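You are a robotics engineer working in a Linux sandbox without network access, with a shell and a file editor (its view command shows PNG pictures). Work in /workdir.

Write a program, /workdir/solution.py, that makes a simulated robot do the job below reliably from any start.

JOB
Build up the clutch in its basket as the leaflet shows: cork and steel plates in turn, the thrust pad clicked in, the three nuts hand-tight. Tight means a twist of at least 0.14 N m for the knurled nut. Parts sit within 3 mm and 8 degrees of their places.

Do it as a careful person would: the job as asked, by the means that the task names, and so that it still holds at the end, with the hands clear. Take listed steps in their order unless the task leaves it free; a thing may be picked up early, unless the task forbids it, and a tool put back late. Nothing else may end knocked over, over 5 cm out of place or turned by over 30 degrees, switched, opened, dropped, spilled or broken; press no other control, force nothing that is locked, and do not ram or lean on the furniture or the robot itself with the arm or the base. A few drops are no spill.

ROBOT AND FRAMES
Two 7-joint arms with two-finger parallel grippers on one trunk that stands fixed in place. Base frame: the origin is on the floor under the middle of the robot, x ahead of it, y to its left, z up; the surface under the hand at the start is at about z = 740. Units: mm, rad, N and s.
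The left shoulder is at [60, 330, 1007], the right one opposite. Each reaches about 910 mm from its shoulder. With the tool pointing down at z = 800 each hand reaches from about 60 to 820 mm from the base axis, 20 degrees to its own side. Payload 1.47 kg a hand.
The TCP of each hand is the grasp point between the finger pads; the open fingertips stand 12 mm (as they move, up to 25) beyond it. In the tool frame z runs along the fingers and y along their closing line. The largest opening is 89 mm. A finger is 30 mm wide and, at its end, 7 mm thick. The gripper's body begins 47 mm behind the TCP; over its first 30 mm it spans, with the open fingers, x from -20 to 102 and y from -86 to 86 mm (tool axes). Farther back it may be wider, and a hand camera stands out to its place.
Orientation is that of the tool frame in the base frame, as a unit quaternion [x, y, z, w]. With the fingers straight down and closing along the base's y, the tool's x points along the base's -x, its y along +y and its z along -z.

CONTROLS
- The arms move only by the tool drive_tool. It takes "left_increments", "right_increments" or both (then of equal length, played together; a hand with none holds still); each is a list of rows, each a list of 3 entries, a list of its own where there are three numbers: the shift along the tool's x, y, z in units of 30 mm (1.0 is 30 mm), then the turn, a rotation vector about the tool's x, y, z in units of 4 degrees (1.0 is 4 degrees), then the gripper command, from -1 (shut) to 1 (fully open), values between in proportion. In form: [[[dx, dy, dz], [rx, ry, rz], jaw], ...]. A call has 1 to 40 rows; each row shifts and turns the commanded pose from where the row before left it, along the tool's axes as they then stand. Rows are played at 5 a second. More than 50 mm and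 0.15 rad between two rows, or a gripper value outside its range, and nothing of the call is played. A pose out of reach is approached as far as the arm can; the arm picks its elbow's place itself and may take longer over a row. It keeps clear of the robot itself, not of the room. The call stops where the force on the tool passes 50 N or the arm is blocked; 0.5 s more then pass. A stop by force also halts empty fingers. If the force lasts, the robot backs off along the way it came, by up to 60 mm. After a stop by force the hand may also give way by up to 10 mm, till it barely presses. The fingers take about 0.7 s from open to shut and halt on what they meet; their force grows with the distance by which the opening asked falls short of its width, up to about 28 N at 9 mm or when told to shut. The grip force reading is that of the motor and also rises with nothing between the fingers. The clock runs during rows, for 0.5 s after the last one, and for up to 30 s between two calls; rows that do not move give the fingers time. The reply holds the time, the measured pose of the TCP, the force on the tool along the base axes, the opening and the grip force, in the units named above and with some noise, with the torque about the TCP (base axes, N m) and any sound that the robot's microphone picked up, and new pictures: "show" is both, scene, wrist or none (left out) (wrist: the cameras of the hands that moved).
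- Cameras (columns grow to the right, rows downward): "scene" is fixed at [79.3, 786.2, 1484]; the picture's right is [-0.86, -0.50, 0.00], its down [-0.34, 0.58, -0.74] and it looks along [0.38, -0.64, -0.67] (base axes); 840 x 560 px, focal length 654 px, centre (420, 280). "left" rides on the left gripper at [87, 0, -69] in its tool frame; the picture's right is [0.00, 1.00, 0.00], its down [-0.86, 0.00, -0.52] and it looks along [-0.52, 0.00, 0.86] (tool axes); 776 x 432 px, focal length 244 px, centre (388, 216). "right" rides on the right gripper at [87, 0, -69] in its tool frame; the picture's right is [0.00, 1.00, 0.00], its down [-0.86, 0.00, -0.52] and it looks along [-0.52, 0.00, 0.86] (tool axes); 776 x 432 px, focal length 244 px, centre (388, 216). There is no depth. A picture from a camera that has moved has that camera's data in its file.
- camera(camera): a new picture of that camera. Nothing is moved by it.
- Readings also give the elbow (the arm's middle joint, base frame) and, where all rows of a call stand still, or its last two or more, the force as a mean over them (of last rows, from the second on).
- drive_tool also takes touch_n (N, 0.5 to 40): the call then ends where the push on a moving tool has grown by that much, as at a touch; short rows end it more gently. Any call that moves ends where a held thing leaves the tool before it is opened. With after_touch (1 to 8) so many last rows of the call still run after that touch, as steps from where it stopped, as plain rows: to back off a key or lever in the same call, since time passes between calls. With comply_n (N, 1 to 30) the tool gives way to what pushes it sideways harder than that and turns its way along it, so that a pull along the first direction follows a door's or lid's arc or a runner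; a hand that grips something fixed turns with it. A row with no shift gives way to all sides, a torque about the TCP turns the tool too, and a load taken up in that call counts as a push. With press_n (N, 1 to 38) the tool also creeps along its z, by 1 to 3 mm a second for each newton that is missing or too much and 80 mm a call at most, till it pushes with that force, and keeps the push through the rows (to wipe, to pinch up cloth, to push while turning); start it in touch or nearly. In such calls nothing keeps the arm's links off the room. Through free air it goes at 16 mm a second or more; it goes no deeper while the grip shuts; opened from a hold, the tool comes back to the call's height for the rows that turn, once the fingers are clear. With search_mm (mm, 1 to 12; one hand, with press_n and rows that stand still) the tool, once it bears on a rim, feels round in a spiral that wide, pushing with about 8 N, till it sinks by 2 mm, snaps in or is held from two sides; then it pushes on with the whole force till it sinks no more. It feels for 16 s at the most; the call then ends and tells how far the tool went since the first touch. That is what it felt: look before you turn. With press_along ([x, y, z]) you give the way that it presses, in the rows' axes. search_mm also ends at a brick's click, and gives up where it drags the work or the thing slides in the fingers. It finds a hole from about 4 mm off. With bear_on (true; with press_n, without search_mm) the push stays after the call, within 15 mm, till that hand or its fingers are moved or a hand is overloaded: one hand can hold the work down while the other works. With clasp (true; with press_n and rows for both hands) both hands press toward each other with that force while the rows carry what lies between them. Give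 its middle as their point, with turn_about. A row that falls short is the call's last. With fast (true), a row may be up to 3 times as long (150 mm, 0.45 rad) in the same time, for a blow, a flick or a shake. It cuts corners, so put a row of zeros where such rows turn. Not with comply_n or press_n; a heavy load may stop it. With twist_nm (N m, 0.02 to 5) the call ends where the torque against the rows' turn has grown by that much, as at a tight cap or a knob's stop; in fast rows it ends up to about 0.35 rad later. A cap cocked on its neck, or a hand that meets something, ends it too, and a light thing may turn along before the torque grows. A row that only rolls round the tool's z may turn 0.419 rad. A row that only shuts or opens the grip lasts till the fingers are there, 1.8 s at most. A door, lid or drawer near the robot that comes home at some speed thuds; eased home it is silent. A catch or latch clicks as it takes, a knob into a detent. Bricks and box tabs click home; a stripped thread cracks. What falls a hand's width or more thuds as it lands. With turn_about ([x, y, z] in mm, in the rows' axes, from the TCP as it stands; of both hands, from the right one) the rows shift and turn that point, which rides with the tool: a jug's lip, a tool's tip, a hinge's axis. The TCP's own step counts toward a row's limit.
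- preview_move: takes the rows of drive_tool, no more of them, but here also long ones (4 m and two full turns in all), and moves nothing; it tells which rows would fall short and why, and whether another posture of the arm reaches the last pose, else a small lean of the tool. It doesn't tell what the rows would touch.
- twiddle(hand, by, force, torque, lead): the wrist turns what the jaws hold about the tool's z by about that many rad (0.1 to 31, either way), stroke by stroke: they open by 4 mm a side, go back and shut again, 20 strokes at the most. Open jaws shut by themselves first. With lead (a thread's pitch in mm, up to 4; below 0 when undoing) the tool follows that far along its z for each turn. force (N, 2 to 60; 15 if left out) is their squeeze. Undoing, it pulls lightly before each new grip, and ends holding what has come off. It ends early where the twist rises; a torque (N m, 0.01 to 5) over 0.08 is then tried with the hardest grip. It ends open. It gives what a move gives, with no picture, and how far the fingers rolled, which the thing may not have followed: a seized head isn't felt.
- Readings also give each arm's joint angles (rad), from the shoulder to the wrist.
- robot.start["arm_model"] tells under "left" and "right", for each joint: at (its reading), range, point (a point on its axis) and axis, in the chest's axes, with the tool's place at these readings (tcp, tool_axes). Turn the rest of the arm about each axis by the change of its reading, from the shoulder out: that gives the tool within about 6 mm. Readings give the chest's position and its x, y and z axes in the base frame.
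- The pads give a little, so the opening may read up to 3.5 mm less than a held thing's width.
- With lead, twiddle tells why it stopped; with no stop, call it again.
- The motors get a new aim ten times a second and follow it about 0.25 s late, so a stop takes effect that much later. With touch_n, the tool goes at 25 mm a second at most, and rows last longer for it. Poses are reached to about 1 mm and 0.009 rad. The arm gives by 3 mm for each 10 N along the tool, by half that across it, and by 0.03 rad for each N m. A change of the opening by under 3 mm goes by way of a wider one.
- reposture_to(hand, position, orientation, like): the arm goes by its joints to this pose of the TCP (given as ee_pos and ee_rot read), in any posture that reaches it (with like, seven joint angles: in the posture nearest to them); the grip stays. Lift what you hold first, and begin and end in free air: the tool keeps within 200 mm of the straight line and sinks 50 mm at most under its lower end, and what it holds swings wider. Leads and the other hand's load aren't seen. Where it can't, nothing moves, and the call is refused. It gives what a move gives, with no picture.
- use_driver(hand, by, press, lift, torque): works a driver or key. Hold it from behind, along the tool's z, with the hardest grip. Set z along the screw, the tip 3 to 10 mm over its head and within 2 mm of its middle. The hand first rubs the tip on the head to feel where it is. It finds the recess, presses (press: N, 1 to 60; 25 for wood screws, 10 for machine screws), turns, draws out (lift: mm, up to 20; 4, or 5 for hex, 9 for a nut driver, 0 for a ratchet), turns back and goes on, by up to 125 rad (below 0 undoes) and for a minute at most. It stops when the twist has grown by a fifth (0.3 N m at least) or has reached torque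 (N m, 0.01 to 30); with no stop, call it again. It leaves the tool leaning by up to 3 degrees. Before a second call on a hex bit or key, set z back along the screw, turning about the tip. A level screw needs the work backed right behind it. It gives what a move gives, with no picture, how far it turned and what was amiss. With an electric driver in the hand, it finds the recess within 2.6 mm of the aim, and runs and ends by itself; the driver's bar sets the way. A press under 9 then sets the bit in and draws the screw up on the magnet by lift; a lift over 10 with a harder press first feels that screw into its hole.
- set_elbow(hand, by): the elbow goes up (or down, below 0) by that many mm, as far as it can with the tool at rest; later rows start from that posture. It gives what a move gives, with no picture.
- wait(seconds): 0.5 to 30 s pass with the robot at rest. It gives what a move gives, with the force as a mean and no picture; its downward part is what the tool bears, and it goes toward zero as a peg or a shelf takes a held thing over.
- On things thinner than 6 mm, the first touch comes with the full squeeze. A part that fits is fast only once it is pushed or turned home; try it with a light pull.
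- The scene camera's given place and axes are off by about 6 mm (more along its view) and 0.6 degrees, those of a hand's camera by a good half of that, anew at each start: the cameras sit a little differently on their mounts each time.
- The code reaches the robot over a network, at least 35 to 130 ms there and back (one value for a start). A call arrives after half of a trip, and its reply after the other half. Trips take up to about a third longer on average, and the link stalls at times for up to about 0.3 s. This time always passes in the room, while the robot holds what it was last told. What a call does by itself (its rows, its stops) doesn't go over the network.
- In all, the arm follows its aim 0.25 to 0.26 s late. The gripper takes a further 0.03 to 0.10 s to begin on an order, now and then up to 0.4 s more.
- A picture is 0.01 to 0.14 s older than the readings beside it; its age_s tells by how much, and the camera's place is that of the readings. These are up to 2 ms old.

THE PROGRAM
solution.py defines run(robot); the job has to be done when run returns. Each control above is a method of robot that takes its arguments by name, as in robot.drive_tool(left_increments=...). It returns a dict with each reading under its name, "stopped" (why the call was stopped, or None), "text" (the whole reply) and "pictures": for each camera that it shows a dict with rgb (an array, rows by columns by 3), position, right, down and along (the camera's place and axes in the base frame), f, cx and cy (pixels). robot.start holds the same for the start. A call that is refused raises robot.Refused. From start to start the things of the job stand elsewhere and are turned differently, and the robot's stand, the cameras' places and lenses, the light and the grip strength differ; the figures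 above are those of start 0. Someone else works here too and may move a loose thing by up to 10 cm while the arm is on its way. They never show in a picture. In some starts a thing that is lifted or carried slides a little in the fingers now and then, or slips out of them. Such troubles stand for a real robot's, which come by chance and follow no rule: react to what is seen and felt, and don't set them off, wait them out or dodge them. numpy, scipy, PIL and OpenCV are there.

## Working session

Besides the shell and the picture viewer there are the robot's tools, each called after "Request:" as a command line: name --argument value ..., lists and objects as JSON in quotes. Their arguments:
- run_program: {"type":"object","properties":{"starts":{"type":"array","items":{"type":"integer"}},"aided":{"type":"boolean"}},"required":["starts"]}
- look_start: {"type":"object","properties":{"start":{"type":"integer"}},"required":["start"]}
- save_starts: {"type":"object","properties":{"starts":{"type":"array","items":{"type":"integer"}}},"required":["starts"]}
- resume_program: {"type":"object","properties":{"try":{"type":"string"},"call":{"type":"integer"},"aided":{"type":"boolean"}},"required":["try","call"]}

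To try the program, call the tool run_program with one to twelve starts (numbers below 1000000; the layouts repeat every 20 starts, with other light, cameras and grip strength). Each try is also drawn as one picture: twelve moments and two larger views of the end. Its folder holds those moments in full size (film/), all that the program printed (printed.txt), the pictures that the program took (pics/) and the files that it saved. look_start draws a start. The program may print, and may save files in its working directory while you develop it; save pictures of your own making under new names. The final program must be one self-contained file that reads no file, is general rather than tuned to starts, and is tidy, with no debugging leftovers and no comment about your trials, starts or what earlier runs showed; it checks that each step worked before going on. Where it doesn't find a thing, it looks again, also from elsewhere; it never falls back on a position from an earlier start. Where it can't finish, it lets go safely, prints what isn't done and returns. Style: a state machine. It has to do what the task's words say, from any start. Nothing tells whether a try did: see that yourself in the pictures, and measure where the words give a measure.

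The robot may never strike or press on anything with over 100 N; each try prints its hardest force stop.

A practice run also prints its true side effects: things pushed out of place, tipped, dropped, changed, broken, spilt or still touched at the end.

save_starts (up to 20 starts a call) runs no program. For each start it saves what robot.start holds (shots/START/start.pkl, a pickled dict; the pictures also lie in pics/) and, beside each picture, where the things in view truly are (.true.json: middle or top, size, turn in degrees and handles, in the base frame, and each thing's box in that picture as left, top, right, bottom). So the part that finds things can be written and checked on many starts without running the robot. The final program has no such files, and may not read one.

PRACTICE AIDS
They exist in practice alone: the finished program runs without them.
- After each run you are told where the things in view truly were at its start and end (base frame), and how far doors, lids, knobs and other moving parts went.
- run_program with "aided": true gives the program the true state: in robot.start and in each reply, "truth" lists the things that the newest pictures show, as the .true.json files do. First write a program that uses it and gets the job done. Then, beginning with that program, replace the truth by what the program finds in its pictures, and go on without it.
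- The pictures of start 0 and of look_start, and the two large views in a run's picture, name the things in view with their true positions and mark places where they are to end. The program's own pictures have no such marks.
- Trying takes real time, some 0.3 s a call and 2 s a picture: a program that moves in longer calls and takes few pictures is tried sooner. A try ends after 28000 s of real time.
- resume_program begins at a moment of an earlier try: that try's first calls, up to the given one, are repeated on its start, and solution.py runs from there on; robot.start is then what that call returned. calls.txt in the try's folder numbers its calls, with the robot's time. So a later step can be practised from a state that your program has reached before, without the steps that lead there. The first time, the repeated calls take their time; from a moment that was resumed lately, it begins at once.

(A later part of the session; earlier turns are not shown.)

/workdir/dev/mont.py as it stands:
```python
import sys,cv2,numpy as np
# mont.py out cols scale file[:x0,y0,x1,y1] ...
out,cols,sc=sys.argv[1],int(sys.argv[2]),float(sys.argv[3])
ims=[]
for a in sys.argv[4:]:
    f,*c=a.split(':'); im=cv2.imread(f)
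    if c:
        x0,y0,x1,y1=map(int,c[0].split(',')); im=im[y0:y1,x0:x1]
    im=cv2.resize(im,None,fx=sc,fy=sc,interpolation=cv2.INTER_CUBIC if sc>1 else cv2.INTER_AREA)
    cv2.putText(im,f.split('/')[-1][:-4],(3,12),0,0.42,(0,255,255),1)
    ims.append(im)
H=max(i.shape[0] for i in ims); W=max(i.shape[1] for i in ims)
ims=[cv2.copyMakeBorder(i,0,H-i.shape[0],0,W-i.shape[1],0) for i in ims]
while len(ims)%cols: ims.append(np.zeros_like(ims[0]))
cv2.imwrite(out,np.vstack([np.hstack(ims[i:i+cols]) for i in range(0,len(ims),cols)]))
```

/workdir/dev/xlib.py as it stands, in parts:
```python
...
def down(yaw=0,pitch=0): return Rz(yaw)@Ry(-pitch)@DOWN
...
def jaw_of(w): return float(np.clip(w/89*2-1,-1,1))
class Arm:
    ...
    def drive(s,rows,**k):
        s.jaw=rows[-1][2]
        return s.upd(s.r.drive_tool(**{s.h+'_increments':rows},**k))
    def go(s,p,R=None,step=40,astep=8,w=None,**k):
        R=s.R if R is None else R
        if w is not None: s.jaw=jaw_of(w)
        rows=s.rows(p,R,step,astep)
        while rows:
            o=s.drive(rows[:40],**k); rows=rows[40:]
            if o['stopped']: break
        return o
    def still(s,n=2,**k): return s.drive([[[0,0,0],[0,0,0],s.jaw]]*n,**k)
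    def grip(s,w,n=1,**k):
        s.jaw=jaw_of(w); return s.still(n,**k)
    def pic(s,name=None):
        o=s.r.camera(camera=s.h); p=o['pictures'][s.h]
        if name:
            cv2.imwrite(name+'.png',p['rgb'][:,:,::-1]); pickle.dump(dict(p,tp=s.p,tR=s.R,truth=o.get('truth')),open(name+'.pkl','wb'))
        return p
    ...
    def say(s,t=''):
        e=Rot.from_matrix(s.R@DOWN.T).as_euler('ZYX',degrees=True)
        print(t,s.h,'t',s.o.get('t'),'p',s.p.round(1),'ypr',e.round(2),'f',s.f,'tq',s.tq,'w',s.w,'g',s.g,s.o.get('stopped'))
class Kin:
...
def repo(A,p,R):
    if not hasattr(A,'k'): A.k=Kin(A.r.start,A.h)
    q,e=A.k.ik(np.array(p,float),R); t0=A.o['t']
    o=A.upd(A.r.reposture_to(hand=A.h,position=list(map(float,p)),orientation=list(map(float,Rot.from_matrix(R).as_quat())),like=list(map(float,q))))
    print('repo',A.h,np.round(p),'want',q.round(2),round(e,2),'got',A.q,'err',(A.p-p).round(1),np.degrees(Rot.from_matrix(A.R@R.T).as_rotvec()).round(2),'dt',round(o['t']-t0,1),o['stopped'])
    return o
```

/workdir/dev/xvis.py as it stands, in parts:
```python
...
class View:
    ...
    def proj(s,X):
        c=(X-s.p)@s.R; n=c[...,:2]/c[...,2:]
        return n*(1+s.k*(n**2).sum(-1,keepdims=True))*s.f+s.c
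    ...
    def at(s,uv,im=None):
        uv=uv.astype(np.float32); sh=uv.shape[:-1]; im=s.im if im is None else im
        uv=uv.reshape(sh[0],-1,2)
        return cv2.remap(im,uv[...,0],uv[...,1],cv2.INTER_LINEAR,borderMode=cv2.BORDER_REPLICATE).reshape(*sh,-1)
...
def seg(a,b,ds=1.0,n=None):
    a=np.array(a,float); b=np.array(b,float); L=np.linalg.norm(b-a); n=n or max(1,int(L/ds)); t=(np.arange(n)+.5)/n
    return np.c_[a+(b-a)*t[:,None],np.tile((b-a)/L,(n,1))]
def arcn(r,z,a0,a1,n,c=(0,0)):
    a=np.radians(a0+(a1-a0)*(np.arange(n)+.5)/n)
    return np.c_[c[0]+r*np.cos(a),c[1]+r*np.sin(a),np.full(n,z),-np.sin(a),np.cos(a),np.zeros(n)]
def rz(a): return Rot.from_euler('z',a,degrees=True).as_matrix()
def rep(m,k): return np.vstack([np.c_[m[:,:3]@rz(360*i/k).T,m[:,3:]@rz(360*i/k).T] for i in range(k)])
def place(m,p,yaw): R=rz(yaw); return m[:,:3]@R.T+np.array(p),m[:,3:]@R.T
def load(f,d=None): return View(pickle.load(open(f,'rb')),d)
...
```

```bash
cd /workdir/dev && cat >> xvis.py <<'E'
def plane(v,o,ex,ey,xr,yr,ppm=8,grid=10,gamma=0.7):
    gx=np.arange(xr[0],xr[1],1/ppm)+.5/ppm; gy=np.arange(yr[1],yr[0],-1/ppm)-.5/ppm; a,b=np.meshgrid(gx,gy)
    X=np.array(o,float)+a[...,None]*np.array(ex,float)+b[...,None]*np.array(ey,float); u=v.proj(X).astype(np.float32)
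    im=cv2.remap(v.rgb[:,:,::-1],u[...,0],u[...,1],cv2.INTER_CUBIC); im=(255*(im/255.)**gamma).astype(np.uint8)
    for x in range(int(np.ceil(xr[0]/grid))*grid,int(xr[1])+1,grid):
        for y in range(int(np.ceil(yr[0]/grid))*grid,int(yr[1])+1,grid):
            cv2.drawMarker(im,(int((x-xr[0])*ppm),int((yr[1]-y)*ppm)),(0,255,0),cv2.MARKER_CROSS,5,1)
        cv2.putText(im,str(x),(int((x-xr[0])*ppm)-8,im.shape[0]-3),0,0.35,(0,255,255),1)
    for y in range(int(np.ceil(yr[0]/grid))*grid,int(yr[1])+1,grid): cv2.putText(im,str(y),(0,int((yr[1]-y)*ppm)+4),0,0.35,(0,255,255),1)
    return im
def side(v,c,xr,yr,ppm=8,**k):
    d=np.array(c[:2])-v.p[:2]; d/=np.linalg.norm(d)
    return plane(v,c,[d[1],-d[0],0],[0,0,1],xr,yr,ppm,**k)
def mont(ims,cols,f):
    H=max(i.shape[0] for i in ims); W=max(i.shape[1] for i in ims)
    ims=[cv2.copyMakeBorder(i,0,H-i.shape[0]+2,0,W-i.shape[1]+2,0) for i in ims]
    while len(ims)%cols: ims.append(np.zeros_like(ims[0]))
    cv2.imwrite(f,np.vstack([np.hstack(ims[i:i+cols]) for i in range(0,len(ims),cols)]))
np.set_printoptions(suppress=True,linewidth=200)
E
cat > m1.py <<'E'
from xvis import *
d=np.load('cal0.npy'); r='../runs/006_start0/'
B=[549.4,69.5,752]; H=[397.4,69.5,752]
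mont([side(load(r+'bas0.pkl',d),B,(-66,66),(-10,85),6),side(load(r+'bas3.pkl',d),B,(-66,66),(-10,85),6),side(load(r+'hub2.pkl',d),H,(-66,66),(-10,85),6),side(load(r+'hub3.pkl',d),H,(-66,66),(-10,85),6)],2,'../v/a.png')
E
python3 m1.py
```

```text
(no output)
```

View /workdir/v/a.png

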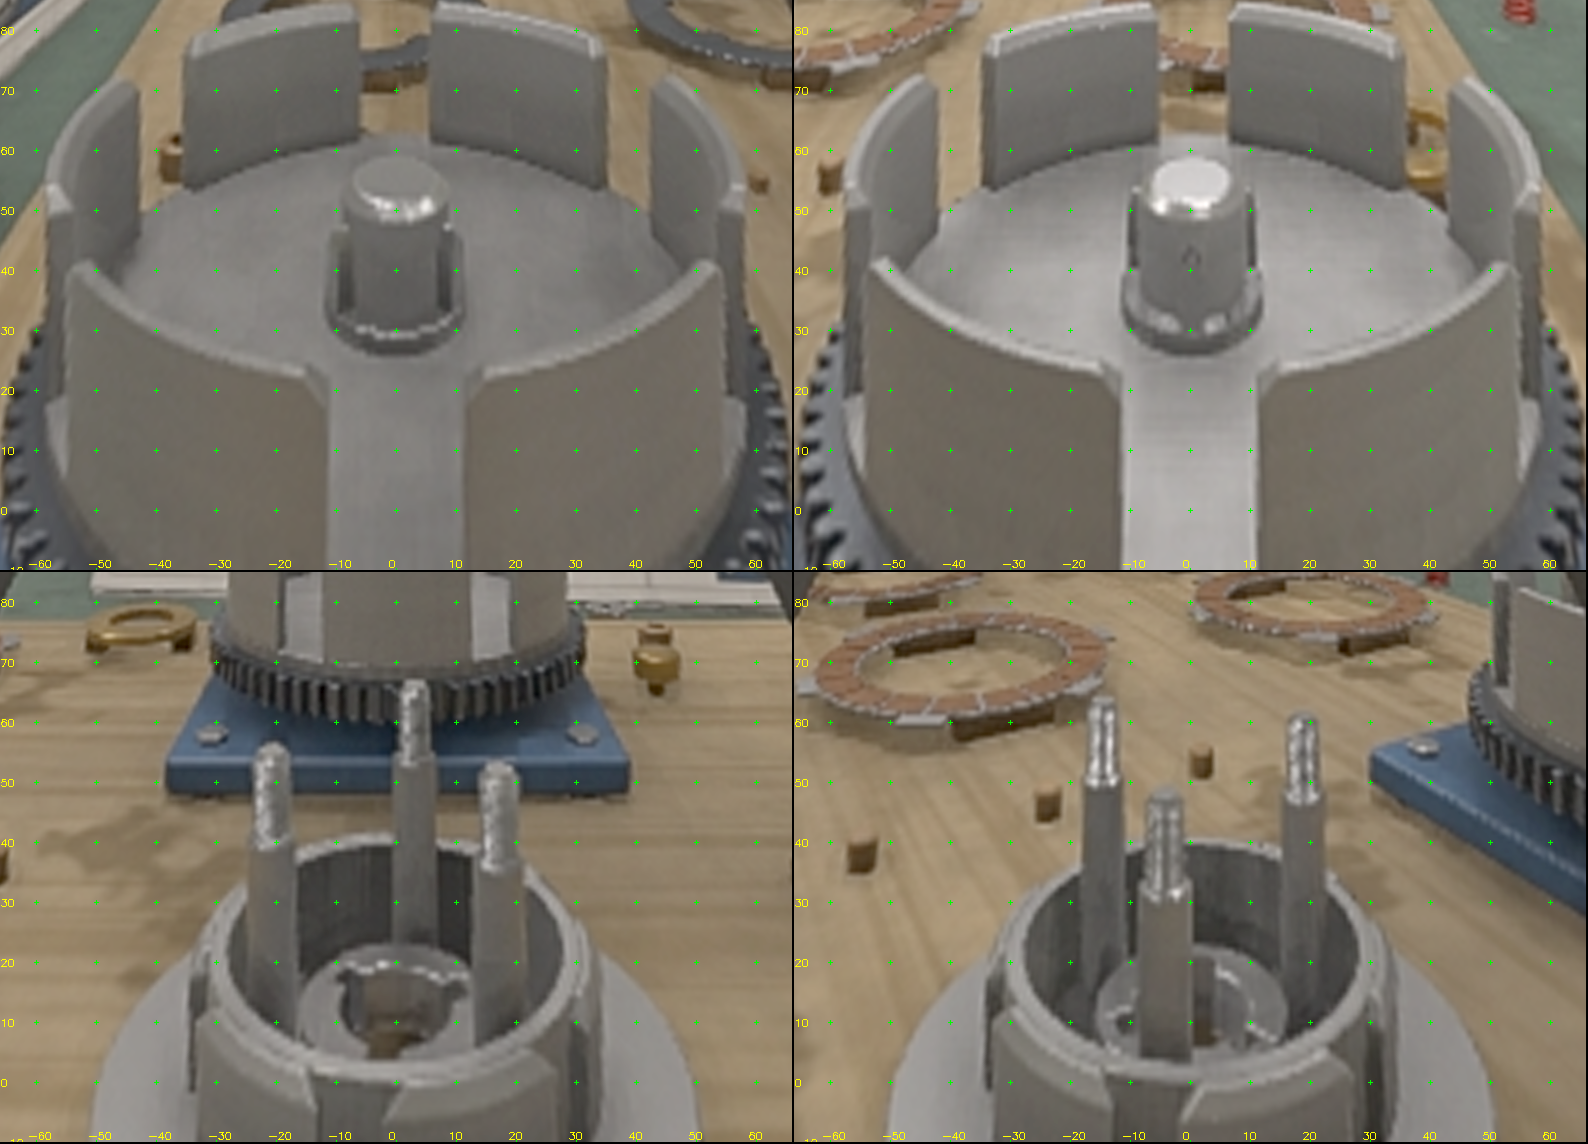

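```bash
cd /workdir/dev && cat > m2.py <<'E'
from xvis import *
d=np.load('cal0.npy'); r='../runs/006_start0/'
B=np.array([549.4,69.5,752]); H=np.array([397.4,69.5,752])
VB=[load(r+f'bas{i}.pkl',d) for i in range(7)]; VH=[load(r+f'hub{i}.pkl',d) for i in range(9)]
def scan(V,C,yaw,curves,rs,zs):
    S=np.zeros((len(zs),len(rs)))
    for v in V:
        for i,z in enumerate(zs):
            for j,rr in enumerate(rs):
                X,T=place(curves(rr,z),C,yaw); u=v.proj(X); t=v.proj(X+0.1*T)-u; t/=np.linalg.norm(t,axis=1)[:,None]; n=np.c_[t[:,1],-t[:,0]]
                g=np.linalg.norm(v.at((u+0.5*n)[None])-v.at((u-0.5*n)[None]),axis=-1)
                S[i,j]+=np.sqrt(g).mean()/len(V)
    return S
from scipy.ndimage import maximum_filter
def peaks(S,rs,zs,n=10):
    m=(maximum_filter(S,5)==S); I=np.argwhere(m); I=I[np.argsort(-S[m])][:n]
    print([(round(float(rs[j]),2),round(float(zs[i]),2),round(float(S[i,j]),2)) for i,j in I])
zs=np.arange(0,68,0.5)
rs=np.arange(46,64,0.25); peaks(scan(VB,B,-90,lambda r,z:rep(arcn(r,z,14,46,8),6),rs,zs),rs,zs)
rs=np.arange(4,14,0.25); peaks(scan(VB,B,-90,lambda r,z:arcn(r,z,0,360,40),rs,zs),rs,zs)
rs=np.arange(55,68,0.25); zs2=np.arange(-3,15,.5); peaks(scan(VB,B,-90,lambda r,z:rep(seg([r,-58,z],[r,58,z],n=20),4),rs,zs2),rs,zs2)
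zs=np.arange(-2,30,0.5)
rs=np.arange(6,52,0.25); peaks(scan(VH,H,-70,lambda r,z:arcn(r,z,0,360,60),rs,zs),rs,zs,14)
mont([plane(VB[6],B+[0,0,57],[1,0,0],[0,1,0],(-66,66),(-66,66),6),plane(VH[5],H+[0,0,21],rz(-70)[:,0],rz(-70)[:,1],(-52,52),(-52,52),7.6)],2,'../v/a.png')
E
python3 m2.py
```

```text
[(54.75, 64.0, 5.01), (53.0, 62.5, 4.45), (52.25, 64.5, 4.31), (51.0, 61.0, 3.81), (56.0, 59.5, 3.55), (50.75, 34.0, 3.52), (61.0, 28.0, 3.39), (52.25, 27.5, 3.04), (51.75, 30.5, 3.02), (60.25, 31.0, 3.02)]
[(7.0, 54.5, 5.11), (7.0, 52.5, 4.63), (9.0, 53.5, 4.27), (12.0, 34.5, 4.15), (11.75, 38.5, 3.83), (6.5, 60.0, 3.76), (11.75, 40.5, 3.72), (11.5, 42.0, 3.72), (8.5, 31.5, 3.67), (8.75, 36.0, 3.66)]
[(61.5, 11.5, 3.06), (63.0, 6.5, 2.8), (64.5, 2.5, 2.51), (59.5, 1.0, 2.47), (56.5, 3.5, 2.4), (58.0, 6.0, 2.36), (64.25, 14.5, 2.32), (65.5, 10.0, 2.31), (55.5, 6.0, 2.31), (66.75, 12.0, 2.3)]
[(27.5, 24.5, 6.43), (15.75, 12.5, 5.29), (9.5, 12.0, 5.23), (48.25, 3.5, 4.77), (33.75, 21.5, 3.58), (16.25, 5.5, 3.55), (30.0, 22.0, 3.52), (9.5, 20.5, 3.47), (32.0, 24.0, 3.4), (9.25, 25.0, 3.39), (32.5, 1.5, 3.39), (9.75, 1.5, 3.35), (14.0, 8.0, 3.34), (29.25, 27.0, 3.32)]
```

View /workdir/v/a.png

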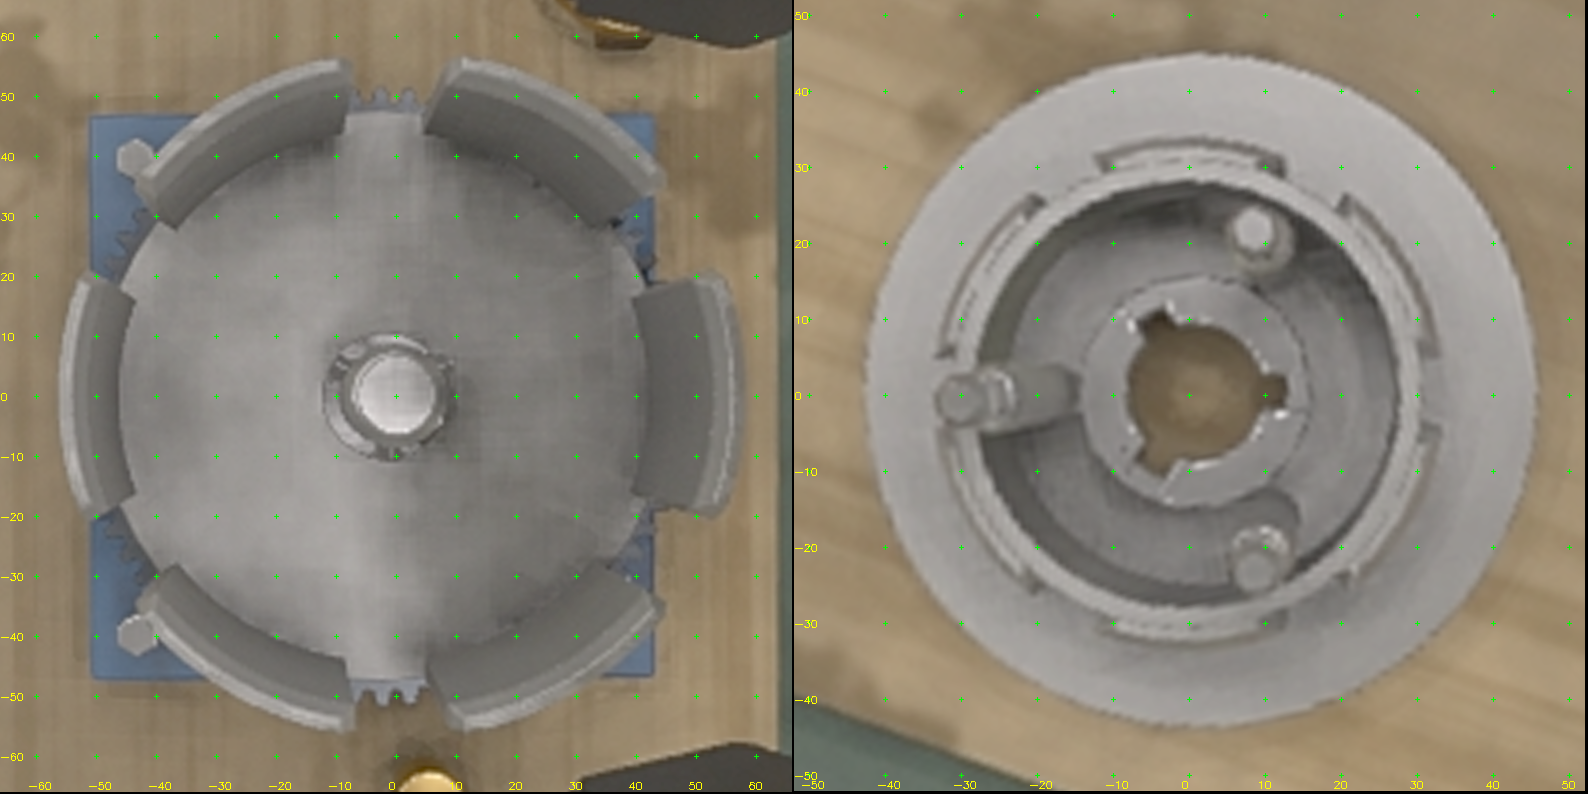

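```bash
cd /workdir/dev && cat > m3.py <<'E'
from xvis import *
d=np.load('cal0.npy'); r='../runs/004_start0/'
ims=[]
for w in (89,60,30,14,0):
    v=load(r+f'fing{w}.pkl',d); p=v.raw['tp']; R=v.raw['tR']
    print(w,(R.T@(v.p0-p)).round(2),(R.T@v.R0).round(4).tolist())
    ims.append(plane(v,p+R@[15,0,0],R[:,1],-R[:,2],(-15,80),(-35,60),5.5,gamma=0.45))
mont(ims,3,'../v/a.png')
E
python3 m3.py
```

```text
89 [ 87.18  -0.11 -69.91] [[-0.0003, -0.8567, -0.5158], [1.0, 0.0006, -0.0015], [0.0016, -0.5158, 0.8567]]
60 [ 87.18  -0.11 -69.91] [[-0.0004, -0.8567, -0.5158], [1.0, 0.0005, -0.0016], [0.0016, -0.5158, 0.8567]]
30 [ 87.18  -0.11 -69.91] [[-0.0004, -0.8567, -0.5158], [1.0, 0.0005, -0.0016], [0.0016, -0.5158, 0.8567]]
14 [ 87.18  -0.11 -69.91] [[-0.0004, -0.8567, -0.5157], [1.0, 0.0005, -0.0016], [0.0016, -0.5157, 0.8567]]
0 [ 87.14  -0.19 -69.91] [[0.0015, -0.8567, -0.5157], [1.0, 0.0022, -0.0006], [0.0016, -0.5157, 0.8567]]
```

View /workdir/v/a.png

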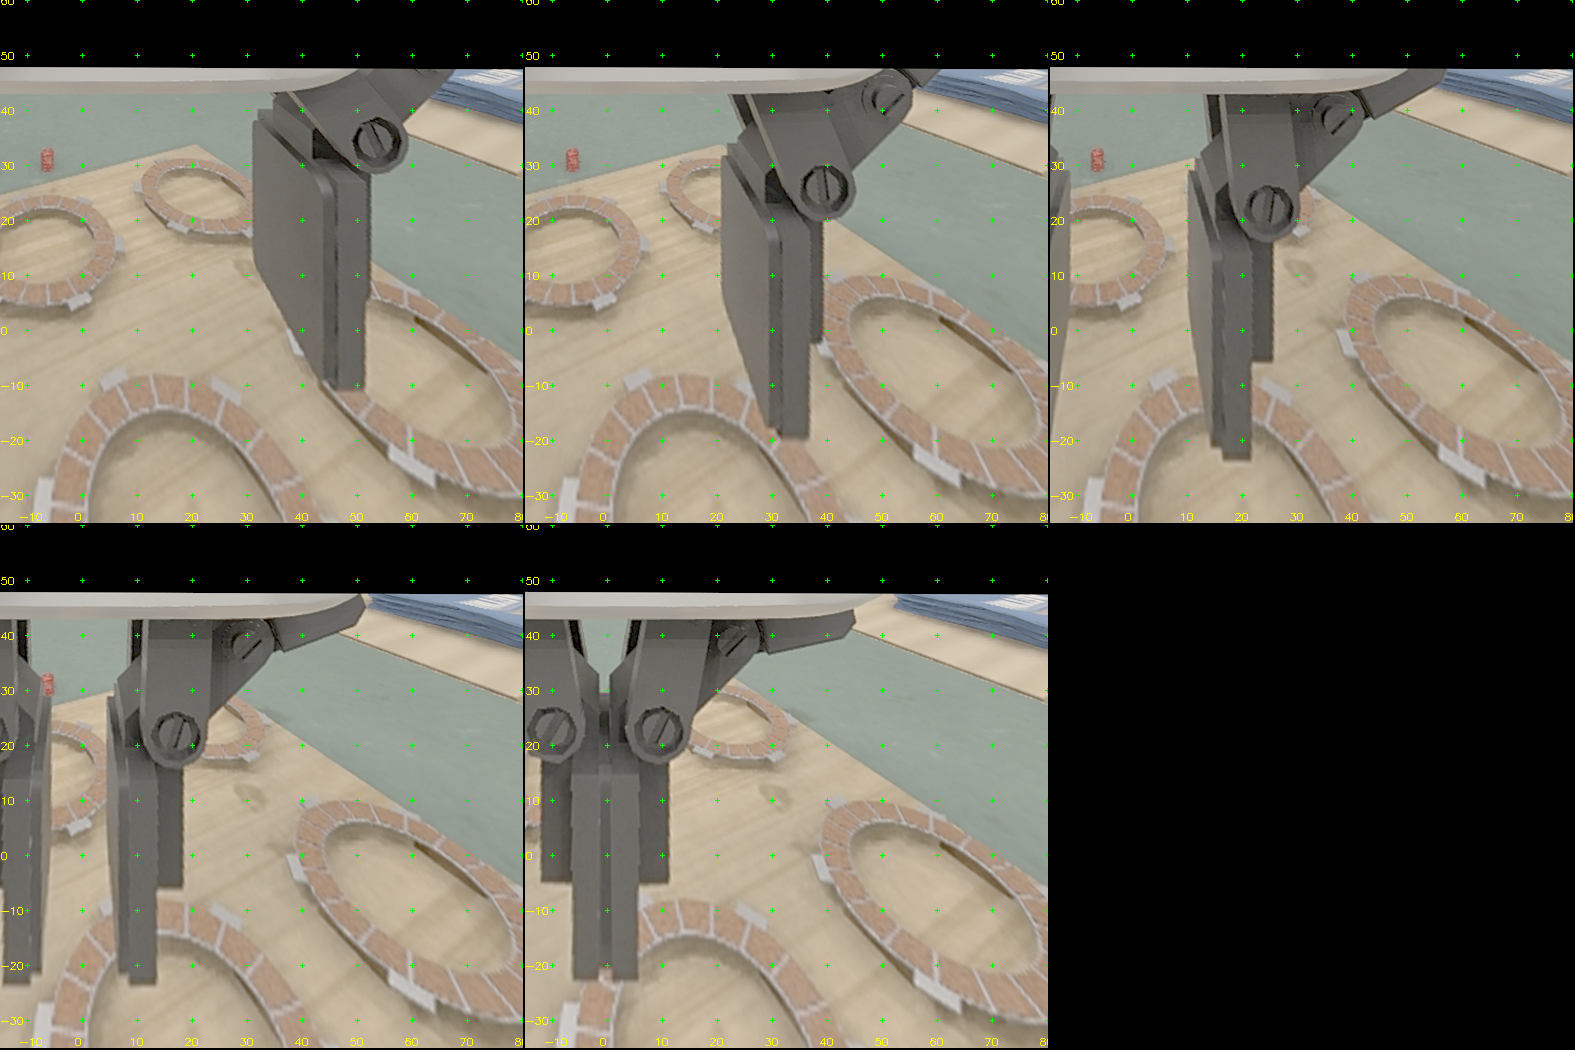

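```bash
cd /workdir/dev && cat > x4.py <<'E'
def run(robot):
    L=Arm(robot,'left')
    repo(L,[550,70,900],down(30))
    p0=L.p.copy(); R0=down(30); c=np.zeros(3)
    def step(d):
        nonlocal c
        d=np.array(d,float); c=c+d
        L.drive([[list(map(float,R0.T@d/30)),[0,0,0],1]])
        print(c.round(2),'err',(L.p-p0-c).round(1),np.degrees(Rot.from_matrix(L.R@R0.T).as_rotvec()).round(1),L.q)
    for ax in range(3):
        for s in [0.3]*5+[-0.3]*5:
            step(np.eye(3)[ax]*s)
    for k in range(3):
        step([3,3,3]); step([-3,-3,-3])
    for k in range(2):
        step([0,0,-10]); 
    for k in range(4):
        repo(L,np.array([550,70,860.])+[0.4*k,0,0],down(30))
    repo(L,[490,170,850],down(30))
    for w in (89,70,45,20,0):
        L.go([470,165,L.p[2]],w=w); L.go([470,165,785],w=w); 
        o=L.go([470,165,750],step=2,touch_n=3); L.say(f'touch {w}'); 
        if w==89: print(o['text'])
        L.still(3); L.say('   still')
        L.go([470,165,800])
E
cat xlib.py x4.py > ../solution.py
```

```text
(no output)
```

Request:
run_program --starts '[0]'

```text
start 0: the program ran to its end; ended at 67 s after 69 calls; force stops 0; side effects: none; picture: runs/007_start0/film.png
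truly, at the start (base frame, mm): clutch basket middle [550.0, 70.0, 784.0], turned -90.0 degrees; thrust washer middle [608.0, 170.0, 762.0], turned -90.0 degrees; clutch hub middle [398.0, 70.0, 781.0], turned -70.0 degrees; cork plate middle [415.0, 260.0, 761.0], turned -60.0 degrees; steel plate middle [415.0, -120.0, 761.0], turned -78.0 degrees; cork plate middle [565.0, 260.0, 761.0], turned -63.0 degrees; steel plate middle [565.0, -120.0, 761.0], turned -107.0 degrees; cork plate middle [415.0, 400.0, 761.0], turned -57.0 degrees; steel plate middle [565.0, -260.0, 761.0], turned -40.0 degrees; cork plate middle [565.0, 400.0, 761.0], turned -61.0 degrees; pressure plate middle [352.0, -258.0, 761.0], turned 90.0 degrees; clutch spring middle [319.0, 208.0, 750.0], turned 61.0 degrees; clutch spring middle [302.0, 162.0, 750.0], turned 92.0 degrees; clutch spring middle [684.0, 306.0, 750.0], turned -84.0 degrees; thrust pad middle [562.0, -18.0, 759.0], turned -122.0 degrees; knurled nut middle [668.0, -25.0, 745.0], turned 133.0 degrees
truly, at the end (base frame, mm): clutch basket middle [550.0, 70.0, 784.0], turned -90.0 degrees; thrust washer middle [608.0, 170.0, 762.0], turned -90.0 degrees; clutch hub middle [398.0, 70.0, 781.0], turned -70.0 degrees; cork plate middle [415.0, 260.0, 761.0], turned -60.0 degrees; steel plate middle [415.0, -120.0, 761.0], turned -78.0 degrees; cork plate middle [565.0, 260.0, 761.0], turned -63.0 degrees; steel plate middle [565.0, -120.0, 761.0], turned -107.0 degrees; cork plate middle [415.0, 400.0, 761.0], turned -57.0 degrees; steel plate middle [565.0, -260.0, 761.0], turned -40.0 degrees; cork plate middle [565.0, 400.0, 761.0], turned -61.0 degrees; pressure plate middle [352.0, -258.0, 761.0], turned 90.0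 degrees; clutch spring middle [319.0, 208.0, 750.0], turned 61.0 degrees; clutch spring middle [302.0, 162.0, 750.0], turned 92.0 degrees; clutch spring middle [684.0, 306.0, 750.0], turned -84.0 degrees; thrust pad middle [562.0, -18.0, 759.0], turned -122.0 degrees; knurled nut middle [668.0, -25.0, 745.0], turned 133.0 degrees
_force: 0.1
left_joint angles: [0.351, 0.25, 0.033, 2.36, -0.019, 0.529, -2.22]
left_elbow: [174.2, 285.8, 1278.6]
right_ee_pos: [403.8, -226.1, 1064.7]
right_ee_rot: [0.0, 1.0, 0.0, 0.0]
right_wrist_force: [0.4, -1.0, 0.6]
right_ft_torque: [0.01, -0.08, -0.02]
right_gripper_width: 88.8
right_grip_force: 0.0
right_joint angles: [1.347, -0.639, -0.771, 2.136, -0.429, 1.503, -2.426]
right_elbow: [66.1, -475.6, 1264.7]
left joints allow a turn about the tool's z of: [0.873, -6.109]
chest position: [-0.1, -0.0, 1006.9]
chest axes: [[1.0, 0.0, 0.0], [0.0, 1.0, 0.0], [0.0, 0.0, 1.0]]
stopped in row 7 (left hand): the force on the tool changed by as much as was asked; the commanded pose now lies on the row's line, as far along as the tool got
   still left t 44.5 p [469.2 164.7 776.2] ypr [29.91 -0.33 -0.09] f [-0.4 -0.1  1. ] tq [-0.02 -0.03 -0.03] w 88.9 g 0.2 None
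touch 70 left t 48.4 p [469.5 165.4 782.7] ypr [29.91  0.14 -0.08] f [-1.1  0.9  0.9] tq [-0.01  0.04 -0.02] w 70.1 g 0.1 stopped in row 3 (left hand): the force on the tool changed by as much as was asked; the commanded pose now lies on the row's line, as far along as the tool got
   still left t 49.6 p [469.6 165.3 782.7] ypr [29.91  0.14 -0.08] f [-1.   0.5  0.6] tq [-0.03  0.    0.  ] w 70.1 g 0.0 None
touch 45 left t 53.9 p [470.  164.9 775.6] ypr [29.91  0.14 -0.08] f [-0.3  0.3  0.1] tq [ 0.   -0.02 -0.02] w 44.9 g 0.1 stopped in row 6 (left hand): the force on the tool changed by as much as was asked; the commanded pose now lies on the row's line, as far along as the tool got
   still left t 55.2 p [470.  164.9 775.6] ypr [29.91  0.14 -0.08] f [0.7 0.3 0. ] tq [0.01 0.01 0.  ] w 44.9 g 0.0 None
touch 20 left t 59.6 p [469.3 164.8 777.4] ypr [29.91  0.14 -0.08] f [ 0.3  0.8 -0.1] tq [0.06 0.01 0.02] w 20.0 g 0.2 stopped in row 6 (left hand): the force on the tool changed by as much as was asked; the commanded pose now lies on the row's line, as far along as the tool got
   still left t 60.8 p [469.4 164.7 777.4] ypr [29.91  0.14 -0.08] f [-0.5  0.5  0.4] tq [-0.02  0.05  0.02] w 20.0 g 0.1 None
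touch 0 left t 64.8 p [470.2 164.6 784.3] ypr [29.91  0.14 -0.08] f [ 1.3 -0.1  0.6] tq [ 0.   -0.01  0.  ] w 0.0 g 22.2 stopped in row 3 (left hand): the force on the tool changed by as much as was asked; the commanded pose now lies on the row's line, as far along as the tool got
   still left t 66.1 p [470.1 164.6 784.3] ypr [29.91  0.14 -0.08] f [-0.7  0.3  0.6] tq [0.03 0.02 0.01] w 0.0 g 22.7 None
```

```bash
cd /workdir; head -46 runs/007_start0/printed.txt | cut -c1-170 | sed -e 's/  */ /g'
```

```text
repo left [550 70 900] want [ 0.49 0.34 0. 1.79 -0. 1. -2.13] 0.0 got [0.461, 0.344, 0.031, 1.794, -0.016, 1.002, -2.119] err [0.3 0. 0. ] [ 0.06 -0.22 0.02]
[0.3 0. 0. ] err [-0.5 0.2 0.4] [ 0.1 -0.3 -0.1] [0.461, 0.34, 0.031, 1.798, -0.016, 1.0, -2.121]
[0.6 0. 0. ] err [0.1 0.6 0.2] [ 0.1 -0.2 -0.1] [0.461, 0.344, 0.03, 1.794, -0.016, 1.002, -2.122]
[0.9 0. 0. ] err [-0.2 0.5 0.3] [ 0.1 -0.3 -0.1] [0.461, 0.344, 0.03, 1.794, -0.016, 1.002, -2.122]
[1.2 0. 0. ] err [-0.5 0.5 0.3] [ 0.1 -0.3 -0.1] [0.461, 0.344, 0.03, 1.794, -0.016, 1.002, -2.122]
[1.5 0. 0. ] err [0.1 1.1 0.4] [ 0.1 -0.2 -0.1] [0.459, 0.346, 0.03, 1.792, -0.016, 1.002, -2.124]
[1.2 0. 0. ] err [0.4 1. 0.5] [ 0.1 -0.3 -0.1] [0.459, 0.344, 0.03, 1.792, -0.016, 1.002, -2.124]
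[0.9 0. 0. ] err [0.7 1. 0.5] [ 0.1 -0.3 -0.1] [0.459, 0.344, 0.03, 1.792, -0.016, 1.002, -2.124]
[0.6 0. 0. ] err [0.2 0.4 0.6] [ 0.1 -0.3 -0.1] [0.461, 0.342, 0.031, 1.794, -0.016, 1.002, -2.122]
[0.3 0. 0. ] err [0.5 0.5 0.6] [ 0.1 -0.3 -0.1] [0.461, 0.344, 0.031, 1.794, -0.016, 1.002, -2.122]
[-0. 0. 0.] err [0.8 0.5 0.6] [ 0.1 -0.3 -0.1] [0.461, 0.344, 0.031, 1.794, -0.016, 1.002, -2.122]
[-0. 0.3 0. ] err [0.8 0.2 0.6] [ 0.1 -0.3 -0.1] [0.461, 0.344, 0.031, 1.794, -0.016, 1.002, -2.122]
[-0. 0.6 0. ] err [ 0.8 -0.1 0.6] [ 0.1 -0.3 -0.1] [0.461, 0.344, 0.031, 1.794, -0.016, 1.002, -2.122]
[-0. 0.9 0. ] err [-0.4 -0.4 0.2] [ 0.1 -0.3 -0.1] [0.461, 0.339, 0.031, 1.801, -0.016, 0.998, -2.121]
[-0. 1.2 0. ] err [ 0.3 0.1 -0.3] [ 0.1 -0.2 -0.1] [0.459, 0.342, 0.031, 1.799, -0.016, 0.998, -2.122]
[-0. 1.5 0. ] err [-0.2 0.4 -0.6] [ 0.1 -0.3 -0.1] [0.459, 0.339, 0.031, 1.803, -0.016, 0.997, -2.124]
[-0. 1.2 0. ] err [ 0.3 -0.1 -0.4] [ 0.1 -0.3 -0.1] [0.459, 0.342, 0.031, 1.799, -0.016, 0.998, -2.122]
[-0. 0.9 0. ] err [-0.7 0. -0.5] [ 0.1 -0.3 -0.1] [0.461, 0.34, 0.031, 1.801, -0.016, 0.997, -2.121]
[-0. 0.6 0. ] err [-0.6 0.3 -0.5] [ 0.1 -0.3 -0.1] [0.461, 0.34, 0.031, 1.801, -0.016, 0.997, -2.121]
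[-0. 0.3 0. ] err [-0.2 -0.4 -0.7] [ 0.1 -0.2 -0.1] [0.461, 0.344, 0.031, 1.798, -0.017, 0.998, -2.119]
[-0. -0. 0.] err [-0.2 0. -0.6] [ 0.1 -0.3 -0.1] [0.461, 0.342, 0.031, 1.798, -0.016, 0.998, -2.119]
[-0. -0. 0.3] err [-0.2 0. -0.9] [ 0.1 -0.3 -0.1] [0.461, 0.342, 0.031, 1.798, -0.016, 0.998, -2.119]
[-0. -0. 0.6] err [ 0.1 -0.1 -0.2] [ 0.1 -0.3 -0.1] [0.461, 0.342, 0.031, 1.796, -0.016, 1.0, -2.119]
[-0. -0. 0.9] err [ 0. 0. -0.7] [ 0.1 -0.3 -0.1] [0.461, 0.342, 0.031, 1.796, -0.016, 1.0, -2.119]
[-0. -0. 1.2] err [ 0. -0.1 -0.9] [ 0.1 -0.3 -0.1] [0.461, 0.342, 0.031, 1.796, -0.016, 1.0, -2.119]
[-0. -0. 1.5] err [ 0.1 -0.2 0. ] [ 0.1 -0.3 -0.1] [0.461, 0.34, 0.033, 1.794, -0.016, 1.004, -2.119]
[-0. -0. 1.2] err [ 0. -0.2 0.2] [ 0.1 -0.3 -0.1] [0.461, 0.34, 0.033, 1.794, -0.016, 1.004, -2.119]
[-0. -0. 0.9] err [ 0. -0.2 0.5] [ 0.1 -0.3 -0.1] [0.461, 0.34, 0.033, 1.794, -0.016, 1.004, -2.119]
[-0. -0. 0.6] err [ 0. -0.1 -0.3] [ 0.1 -0.2 -0.1] [0.461, 0.342, 0.033, 1.796, -0.017, 1.002, -2.119]
[-0. -0. 0.3] err [ 0. -0.1 0.1] [ 0.1 -0.3 -0.1] [0.461, 0.342, 0.033, 1.796, -0.017, 1.0, -2.119]
[-0. -0. -0.] err [ 0. -0.1 0.4] [ 0.1 -0.3 -0.1] [0.461, 0.342, 0.033, 1.796, -0.017, 1.002, -2.119]
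[3. 3. 3.] err [0. 0.2 0.3] [ 0.1 -0.2 -0.1] [0.454, 0.342, 0.031, 1.787, -0.016, 1.011, -2.128]
[0. 0. 0.] err [ 0.1 -0.6 -0.3] [ 0.1 -0.3 -0.1] [0.459, 0.344, 0.033, 1.796, -0.017, 1.0, -2.119]
[3. 3. 3.] err [-0.9 -0.8 -1.1] [ 0.1 -0.2 -0.1] [0.454, 0.342, 0.033, 1.791, -0.016, 1.005, -2.126]
[0. 0. 0.] err [-0.3 -0.1 0.1] [ 0.1 -0.3 -0.1] [0.459, 0.342, 0.035, 1.796, -0.017, 1.0, -2.119]
[3. 3. 3.] err [-0.9 -0.2 -0.5] [ 0.1 -0.3 -0.1] [0.452, 0.34, 0.033, 1.791, -0.016, 1.007, -2.126]
[0. 0. 0.] err [-0.2 0. -0.5] [ 0.2 -0.3 -0.1] [0.457, 0.344, 0.035, 1.798, -0.017, 0.998, -2.119]
[ 0. 0. -10.] err [-0.3 0. 0.6] [ 0.1 -0.3 -0.1] [0.456, 0.353, 0.037, 1.81, -0.019, 0.976, -2.117]
[ 0. 0. -20.] err [-0.2 0.5 0.7] [ 0.1 -0.3 -0.1] [0.454, 0.363, 0.038, 1.824, -0.021, 0.951, -2.117]
repo left [550. 70. 860.] want [ 0.49 0.4 0. 1.84 -0. 0.91 -2.13] 0.03 got [0.452, 0.394, 0.04, 1.841, -0.024, 0.902, -2.115] err [0.4 0. 0.5] [ 0.09 -0.33 -0.
repo left [550. 70. 860.] want [ 0.49 0.4 0. 1.84 -0. 0.91 -2.13] 0.03 got [0.454, 0.393, 0.04, 1.845, -0.024, 0.901, -2.114] err [-0.6 0. 0.4] [ 0.09 -0.33 
repo left [551. 70. 860.] want [ 0.49 0.4 0. 1.84 -0. 0.91 -2.13] 0.03 got [0.452, 0.394, 0.04, 1.841, -0.023, 0.902, -2.115] err [-0.2 0.4 0.3] [ 0.09 -0.33 
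repo left [551. 70. 860.] want [ 0.49 0.4 0. 1.83 -0. 0.91 -2.13] 0.03 got [0.452, 0.396, 0.04, 1.838, -0.024, 0.904, -2.115] err [-0.1 -0.6 0.4] [ 0.09 -0.33 
repo left [490 170 850] want [ 0.36 0.13 0. 2.25 -0. 0.76 -2.26] 0.0 got [0.346, 0.131, 0.014, 2.25, -0.007, 0.759, -2.257] err [ 0.5 -0.6 -0.1] [ 0.06 -0.22 -0.0
touch 89 left t 43.2 p [469.2 164.7 776.2] ypr [29.91 -0.3 -0.2 ] f [ 0. 0.7 -1.3] tq [-0.02 -0.01 0.02] w 88.9 g 0.1 stopped in row 7 (left hand): the force on the t
t: 43.2
```

```bash
cd /workdir
cd dev && cat >> xlib.py <<'E'
def tip(w): return math.sqrt(55**2-(w/2-9)**2)-29.8
class Hand(Arm):
    def __init__(s,robot,hand):
        super().__init__(robot,hand); s.cp=s.p.copy(); s.cR=s.R.copy(); s.k=Kin(robot.start,hand)
    def sync(s): s.cp=s.p.copy(); s.cR=s.R.copy()
    def mv(s,p,R=None,step=40,astep=8,w=None,**k):
        R=s.cR if R is None else R; p=np.array(p,float)
        if w is not None: s.jaw=jaw_of(w)
        rows=s.rows(p,R,step,astep,p0=s.cp,R0=s.cR); p0=s.cp
        while rows:
            o=s.drive(rows[:40],**k); rows=rows[40:]
            if o['stopped']: break
        if o['stopped'] and 'row\'s line' in o['stopped']:
            d=(p-p0)/np.linalg.norm(p-p0); s.cp=p0+d*((s.p-p0)@d)
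        elif o['stopped'] or np.linalg.norm(s.p-p)>2.5 or 'press_n' in k: s.sync()
        else: s.cp=p; s.cR=R
        return o
    def fine(s,p,R=None,tol=0.45,n=5,**k):
        R=s.cR if R is None else R; p=np.array(p,float); s.mv(p,R,**k)
        for i in range(n):
            e=s.p-p
            if np.hypot(*e[:2])<tol and abs(e[2])<0.7: break
            s.cp=s.cp+e*(0.6 if np.linalg.norm(e)<1.5 else 0.9); s.mv(p,R)
    def rp(s,p,R):
        repo(s,p,R); s.cp=np.array(p,float); s.cR=R
    def up(s,z,**k): return s.mv([s.cp[0],s.cp[1],z],**k)
    def snd(s):
        for l in s.o['text'].split('\n'):
            if not l.startswith(('left_','right_','chest','t:','left joints','right joints','hardest','stops so')): print('    |',l)
def U(a): return np.array([math.cos(math.radians(a)),math.sin(math.radians(a)),0])
def P(xy,z): return np.array([xy[0],xy[1],z],float)
E
cat > x5.py <<'E'
def run(robot):
    L=Hand(robot,'left'); R=Hand(robot,'right')
    B=np.array([549.4,69.5,0])
    R.rp(R.p,down(-25)); R.rp([330,-330,1000],down(-25))
    # washer
    W=np.array([607.4,169.5,0]); L.rp(P(W,900),down(90)); L.mv(P(W,830),w=54); L.pic('w_pre')
    L.fine(P(W,759.3+tip(42))); L.grip(0); L.say('washer grip'); L.snd()
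    L.up(870); L.pic('w_held'); L.mv(P(B,870),down(60)); L.fine(P(B,845)); L.pic('w_hover')
    L.mv(P(B,805),step=4,touch_n=4); L.say('washer down'); L.snd(); L.pic('w_down')
    L.grip(50); L.snd(); L.up(880); L.pic('w_done')
    # hub
    H=np.array([397.4,69.5,0]); L.mv(P(H,880),down(50),w=82); L.pic('h_pre')
    L.fine(P(H,752+11+tip(68))); L.grip(0); L.say('hub grip'); L.snd()
    L.up(870); L.pic('h_held'); L.mv(P(B,870),down(30)); L.fine(P(B,852)); L.pic('h_hover')
    L.mv(P(B,812),step=3,touch_n=6); L.say('hub down'); L.snd(); L.pic('h_down')
    L.grip(76); L.snd(); L.up(890); L.pic('h_done')
    def plate(name,C,phi,mid,w,psi_b,phi_b):
        C=np.array([C[0]-.6,C[1]-.5,0]); g=C+mid*U(phi)
        L.mv(P(g,890),down(phi-90),w=w+12); L.up(830); L.pic(name+'_pre')
        L.fine(P(g,757.5+tip(w))); L.grip(0); L.say(name+' grip'); L.snd()
        L.up(830); L.pic(name+'_held0'); L.up(890); g=B+mid*U(phi_b)
        L.mv(P(g,890),down(psi_b)); L.fine(P(g,880)); L.pic(name+'_hover')
        L.fine(P(g,816+tip(w)+3),step=8);  L.mv(P(g,816+tip(w)-6),step=1.5,touch_n=3); L.say(name+' down'); L.snd(); L.pic(name+'_down')
        L.grip(w+6,3); L.snd(); L.up(890); L.pic(name+'_done')
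    plate('c1',[415,260],180,43.6,22.8,60,150)
    plate('s1',[415,-120],162,40.3,17.4,60,150)
    plate('c2',[565,260],177,43.6,22.8,60,150)
    plate('s2',[565,-120],193,40.3,17.4,60,150)
E
cat xlib.py x5.py > ../solution.py
```

```text
(no output)
```

Request:
run_program --starts '[0]' --aided true

```text
start 0: the program ran to its end; ended at 145 s after 155 calls; force stops 2, the hardest at 69 N; side effects: none; picture: runs/008_start0/film.png
truly, at the start (base frame, mm): clutch basket middle [550.0, 70.0, 784.0], turned -90.0 degrees; thrust washer middle [608.0, 170.0, 762.0], turned -90.0 degrees; clutch hub middle [398.0, 70.0, 781.0], turned -70.0 degrees; cork plate middle [415.0, 260.0, 761.0], turned -60.0 degrees; steel plate middle [415.0, -120.0, 761.0], turned -78.0 degrees; cork plate middle [565.0, 260.0, 761.0], turned -63.0 degrees; steel plate middle [565.0, -120.0, 761.0], turned -107.0 degrees; cork plate middle [415.0, 400.0, 761.0], turned -57.0 degrees; steel plate middle [565.0, -260.0, 761.0], turned -40.0 degrees; cork plate middle [565.0, 400.0, 761.0], turned -61.0 degrees; pressure plate middle [352.0, -258.0, 761.0], turned 90.0 degrees; clutch spring middle [319.0, 208.0, 750.0], turned 61.0 degrees; clutch spring middle [302.0, 162.0, 750.0], turned 92.0 degrees; clutch spring middle [684.0, 306.0, 750.0], turned -84.0 degrees; thrust pad middle [562.0, -18.0, 759.0], turned -122.0 degrees; knurled nut middle [668.0, -25.0, 745.0], turned 133.0 degrees
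truly, at the end (base frame, mm): clutch basket middle [550.0, 70.0, 784.0], turned -90.0 degrees; clutch hub middle [550.0, 70.0, 819.0], turned -89.0 degrees; cork plate middle [550.0, 70.0, 794.0], turned -90.0 degrees; steel plate middle [548.0, 69.0, 813.0], turned -91.0 degrees; cork plate middle [550.0, 70.0, 816.0], turned -90.0 degrees; steel plate middle [549.0, 70.0, 818.0], turned -151.0 degrees; cork plate middle [415.0, 400.0, 761.0], turned -57.0 degrees; steel plate middle [565.0, -260.0, 761.0], turned -40.0 degrees; cork plate middle [565.0, 400.0, 761.0], turned -61.0 degrees; pressure plate middle [352.0, -258.0, 761.0], turned 90.0 degrees; clutch spring middle [319.0, 208.0, 750.0], turned 61.0 degrees; clutch spring middle [302.0, 162.0, 750.0], turned 92.0 degrees; clutch spring middle [684.0, 306.0, 750.0], turned -84.0 degrees; thrust pad middle [562.0, -18.0, 759.0], turned -122.0 degrees; knurled nut middle [668.0, -25.0, 745.0], turned 133.0 degrees; knurled nut middle [317.0, -17.0, 745.0], turned 165.0 degrees
ow 7 (left hand): the force on the tool changed by as much as was asked; the commanded pose now lies on the row's line, as far along as the tool got
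c1 grip left t 49.0 p [370.8 259.9 783.2] ypr [90.   -0.24  0.24] f [-0.7 -1.4 -0.3] tq [0.01 0.02 0.  ] w 23.1 g 27.6 None
c1 down left t 63.3 p [510.5  90.3 839. ] ypr [60.1   0.07 -0.35] f [0.8 0.4 0.8] tq [ 0.01 -0.03 -0.06] w 23.1 g 27.7 stopped in row 7 (left hand): the force on the tool changed by as much as was asked; the commanded pose now lies on the row's line, as far along as the tool got
    | stopped in row 7 (left hand): the force on the tool changed by as much as was asked; the commanded pose now lies on the row's line, as far along as the tool got
s1 grip left t 75.7 p [ 376.5 -107.8  782.8] ypr [ 7.161e+01 -7.000e-02  9.000e-02] f [ 0.  -0.1 -0.4] tq [ 0.   -0.03 -0.03] w 17.3 g 28.0 None
s1 down left t 92.7 p [513.7  90.4 841.2] ypr [ 6.0e+01 -2.6e-01 -2.0e-02] f [0.  0.8 1.2] tq [-0.02  0.06  0.04] w 17.5 g 28.2 stopped in row 5 (left hand): the force on the tool changed by as much as was asked; the commanded pose now lies on the row's line, as far along as the tool got
    | stopped in row 5 (left hand): the force on the tool changed by as much as was asked; the commanded pose now lies on the row's line, as far along as the tool got
c2 grip left t 104.4 p [520.7 261.8 782.6] ypr [86.51 -0.16  0.  ] f [ 0.1  0.  -0.1] tq [ 0.    0.   -0.03] w 22.8 g 27.6 None
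c2 down left t 117.7 p [512.4  91.7 839.3] ypr [ 6.0e+01  1.6e-01 -4.0e-02] f [ 0.1 -0.1  0.2] tq [0.05 0.04 0.  ] w 22.8 g 28.1 stopped in row 5 (left hand): the force on the tool changed by as much as was asked; the commanded pose now lies on the row's line, as far along as the tool got
    | stopped in row 5 (left hand): the force on the tool changed by as much as was asked; the commanded pose now lies on the row's line, as far along as the tool got
s2 grip left t 127.4 p [ 525.1 -129.9  782.8] ypr [102.98  -0.18   0.14] f [ 0.1 -0.3  0.8] tq [0.04 0.01 0.01] w 17.2 g 28.1 None
s2 down left t 142.2 p [515.1  89.7 841.4] ypr [ 6.026e+01 -1.000e-01 -6.000e-02] f [0.6 0.7 0.7] tq [ 0.01 -0.03 -0.01] w 17.2 g 28.3 stopped in row 5 (left hand): the force on the tool changed by as much as was asked; the commanded pose now lies on the row's line, as far along as the tool got
    | stopped in row 5 (left hand): the force on the tool changed by as much as was asked; the commanded pose now lies on the row's line, as far along as the tool got
```

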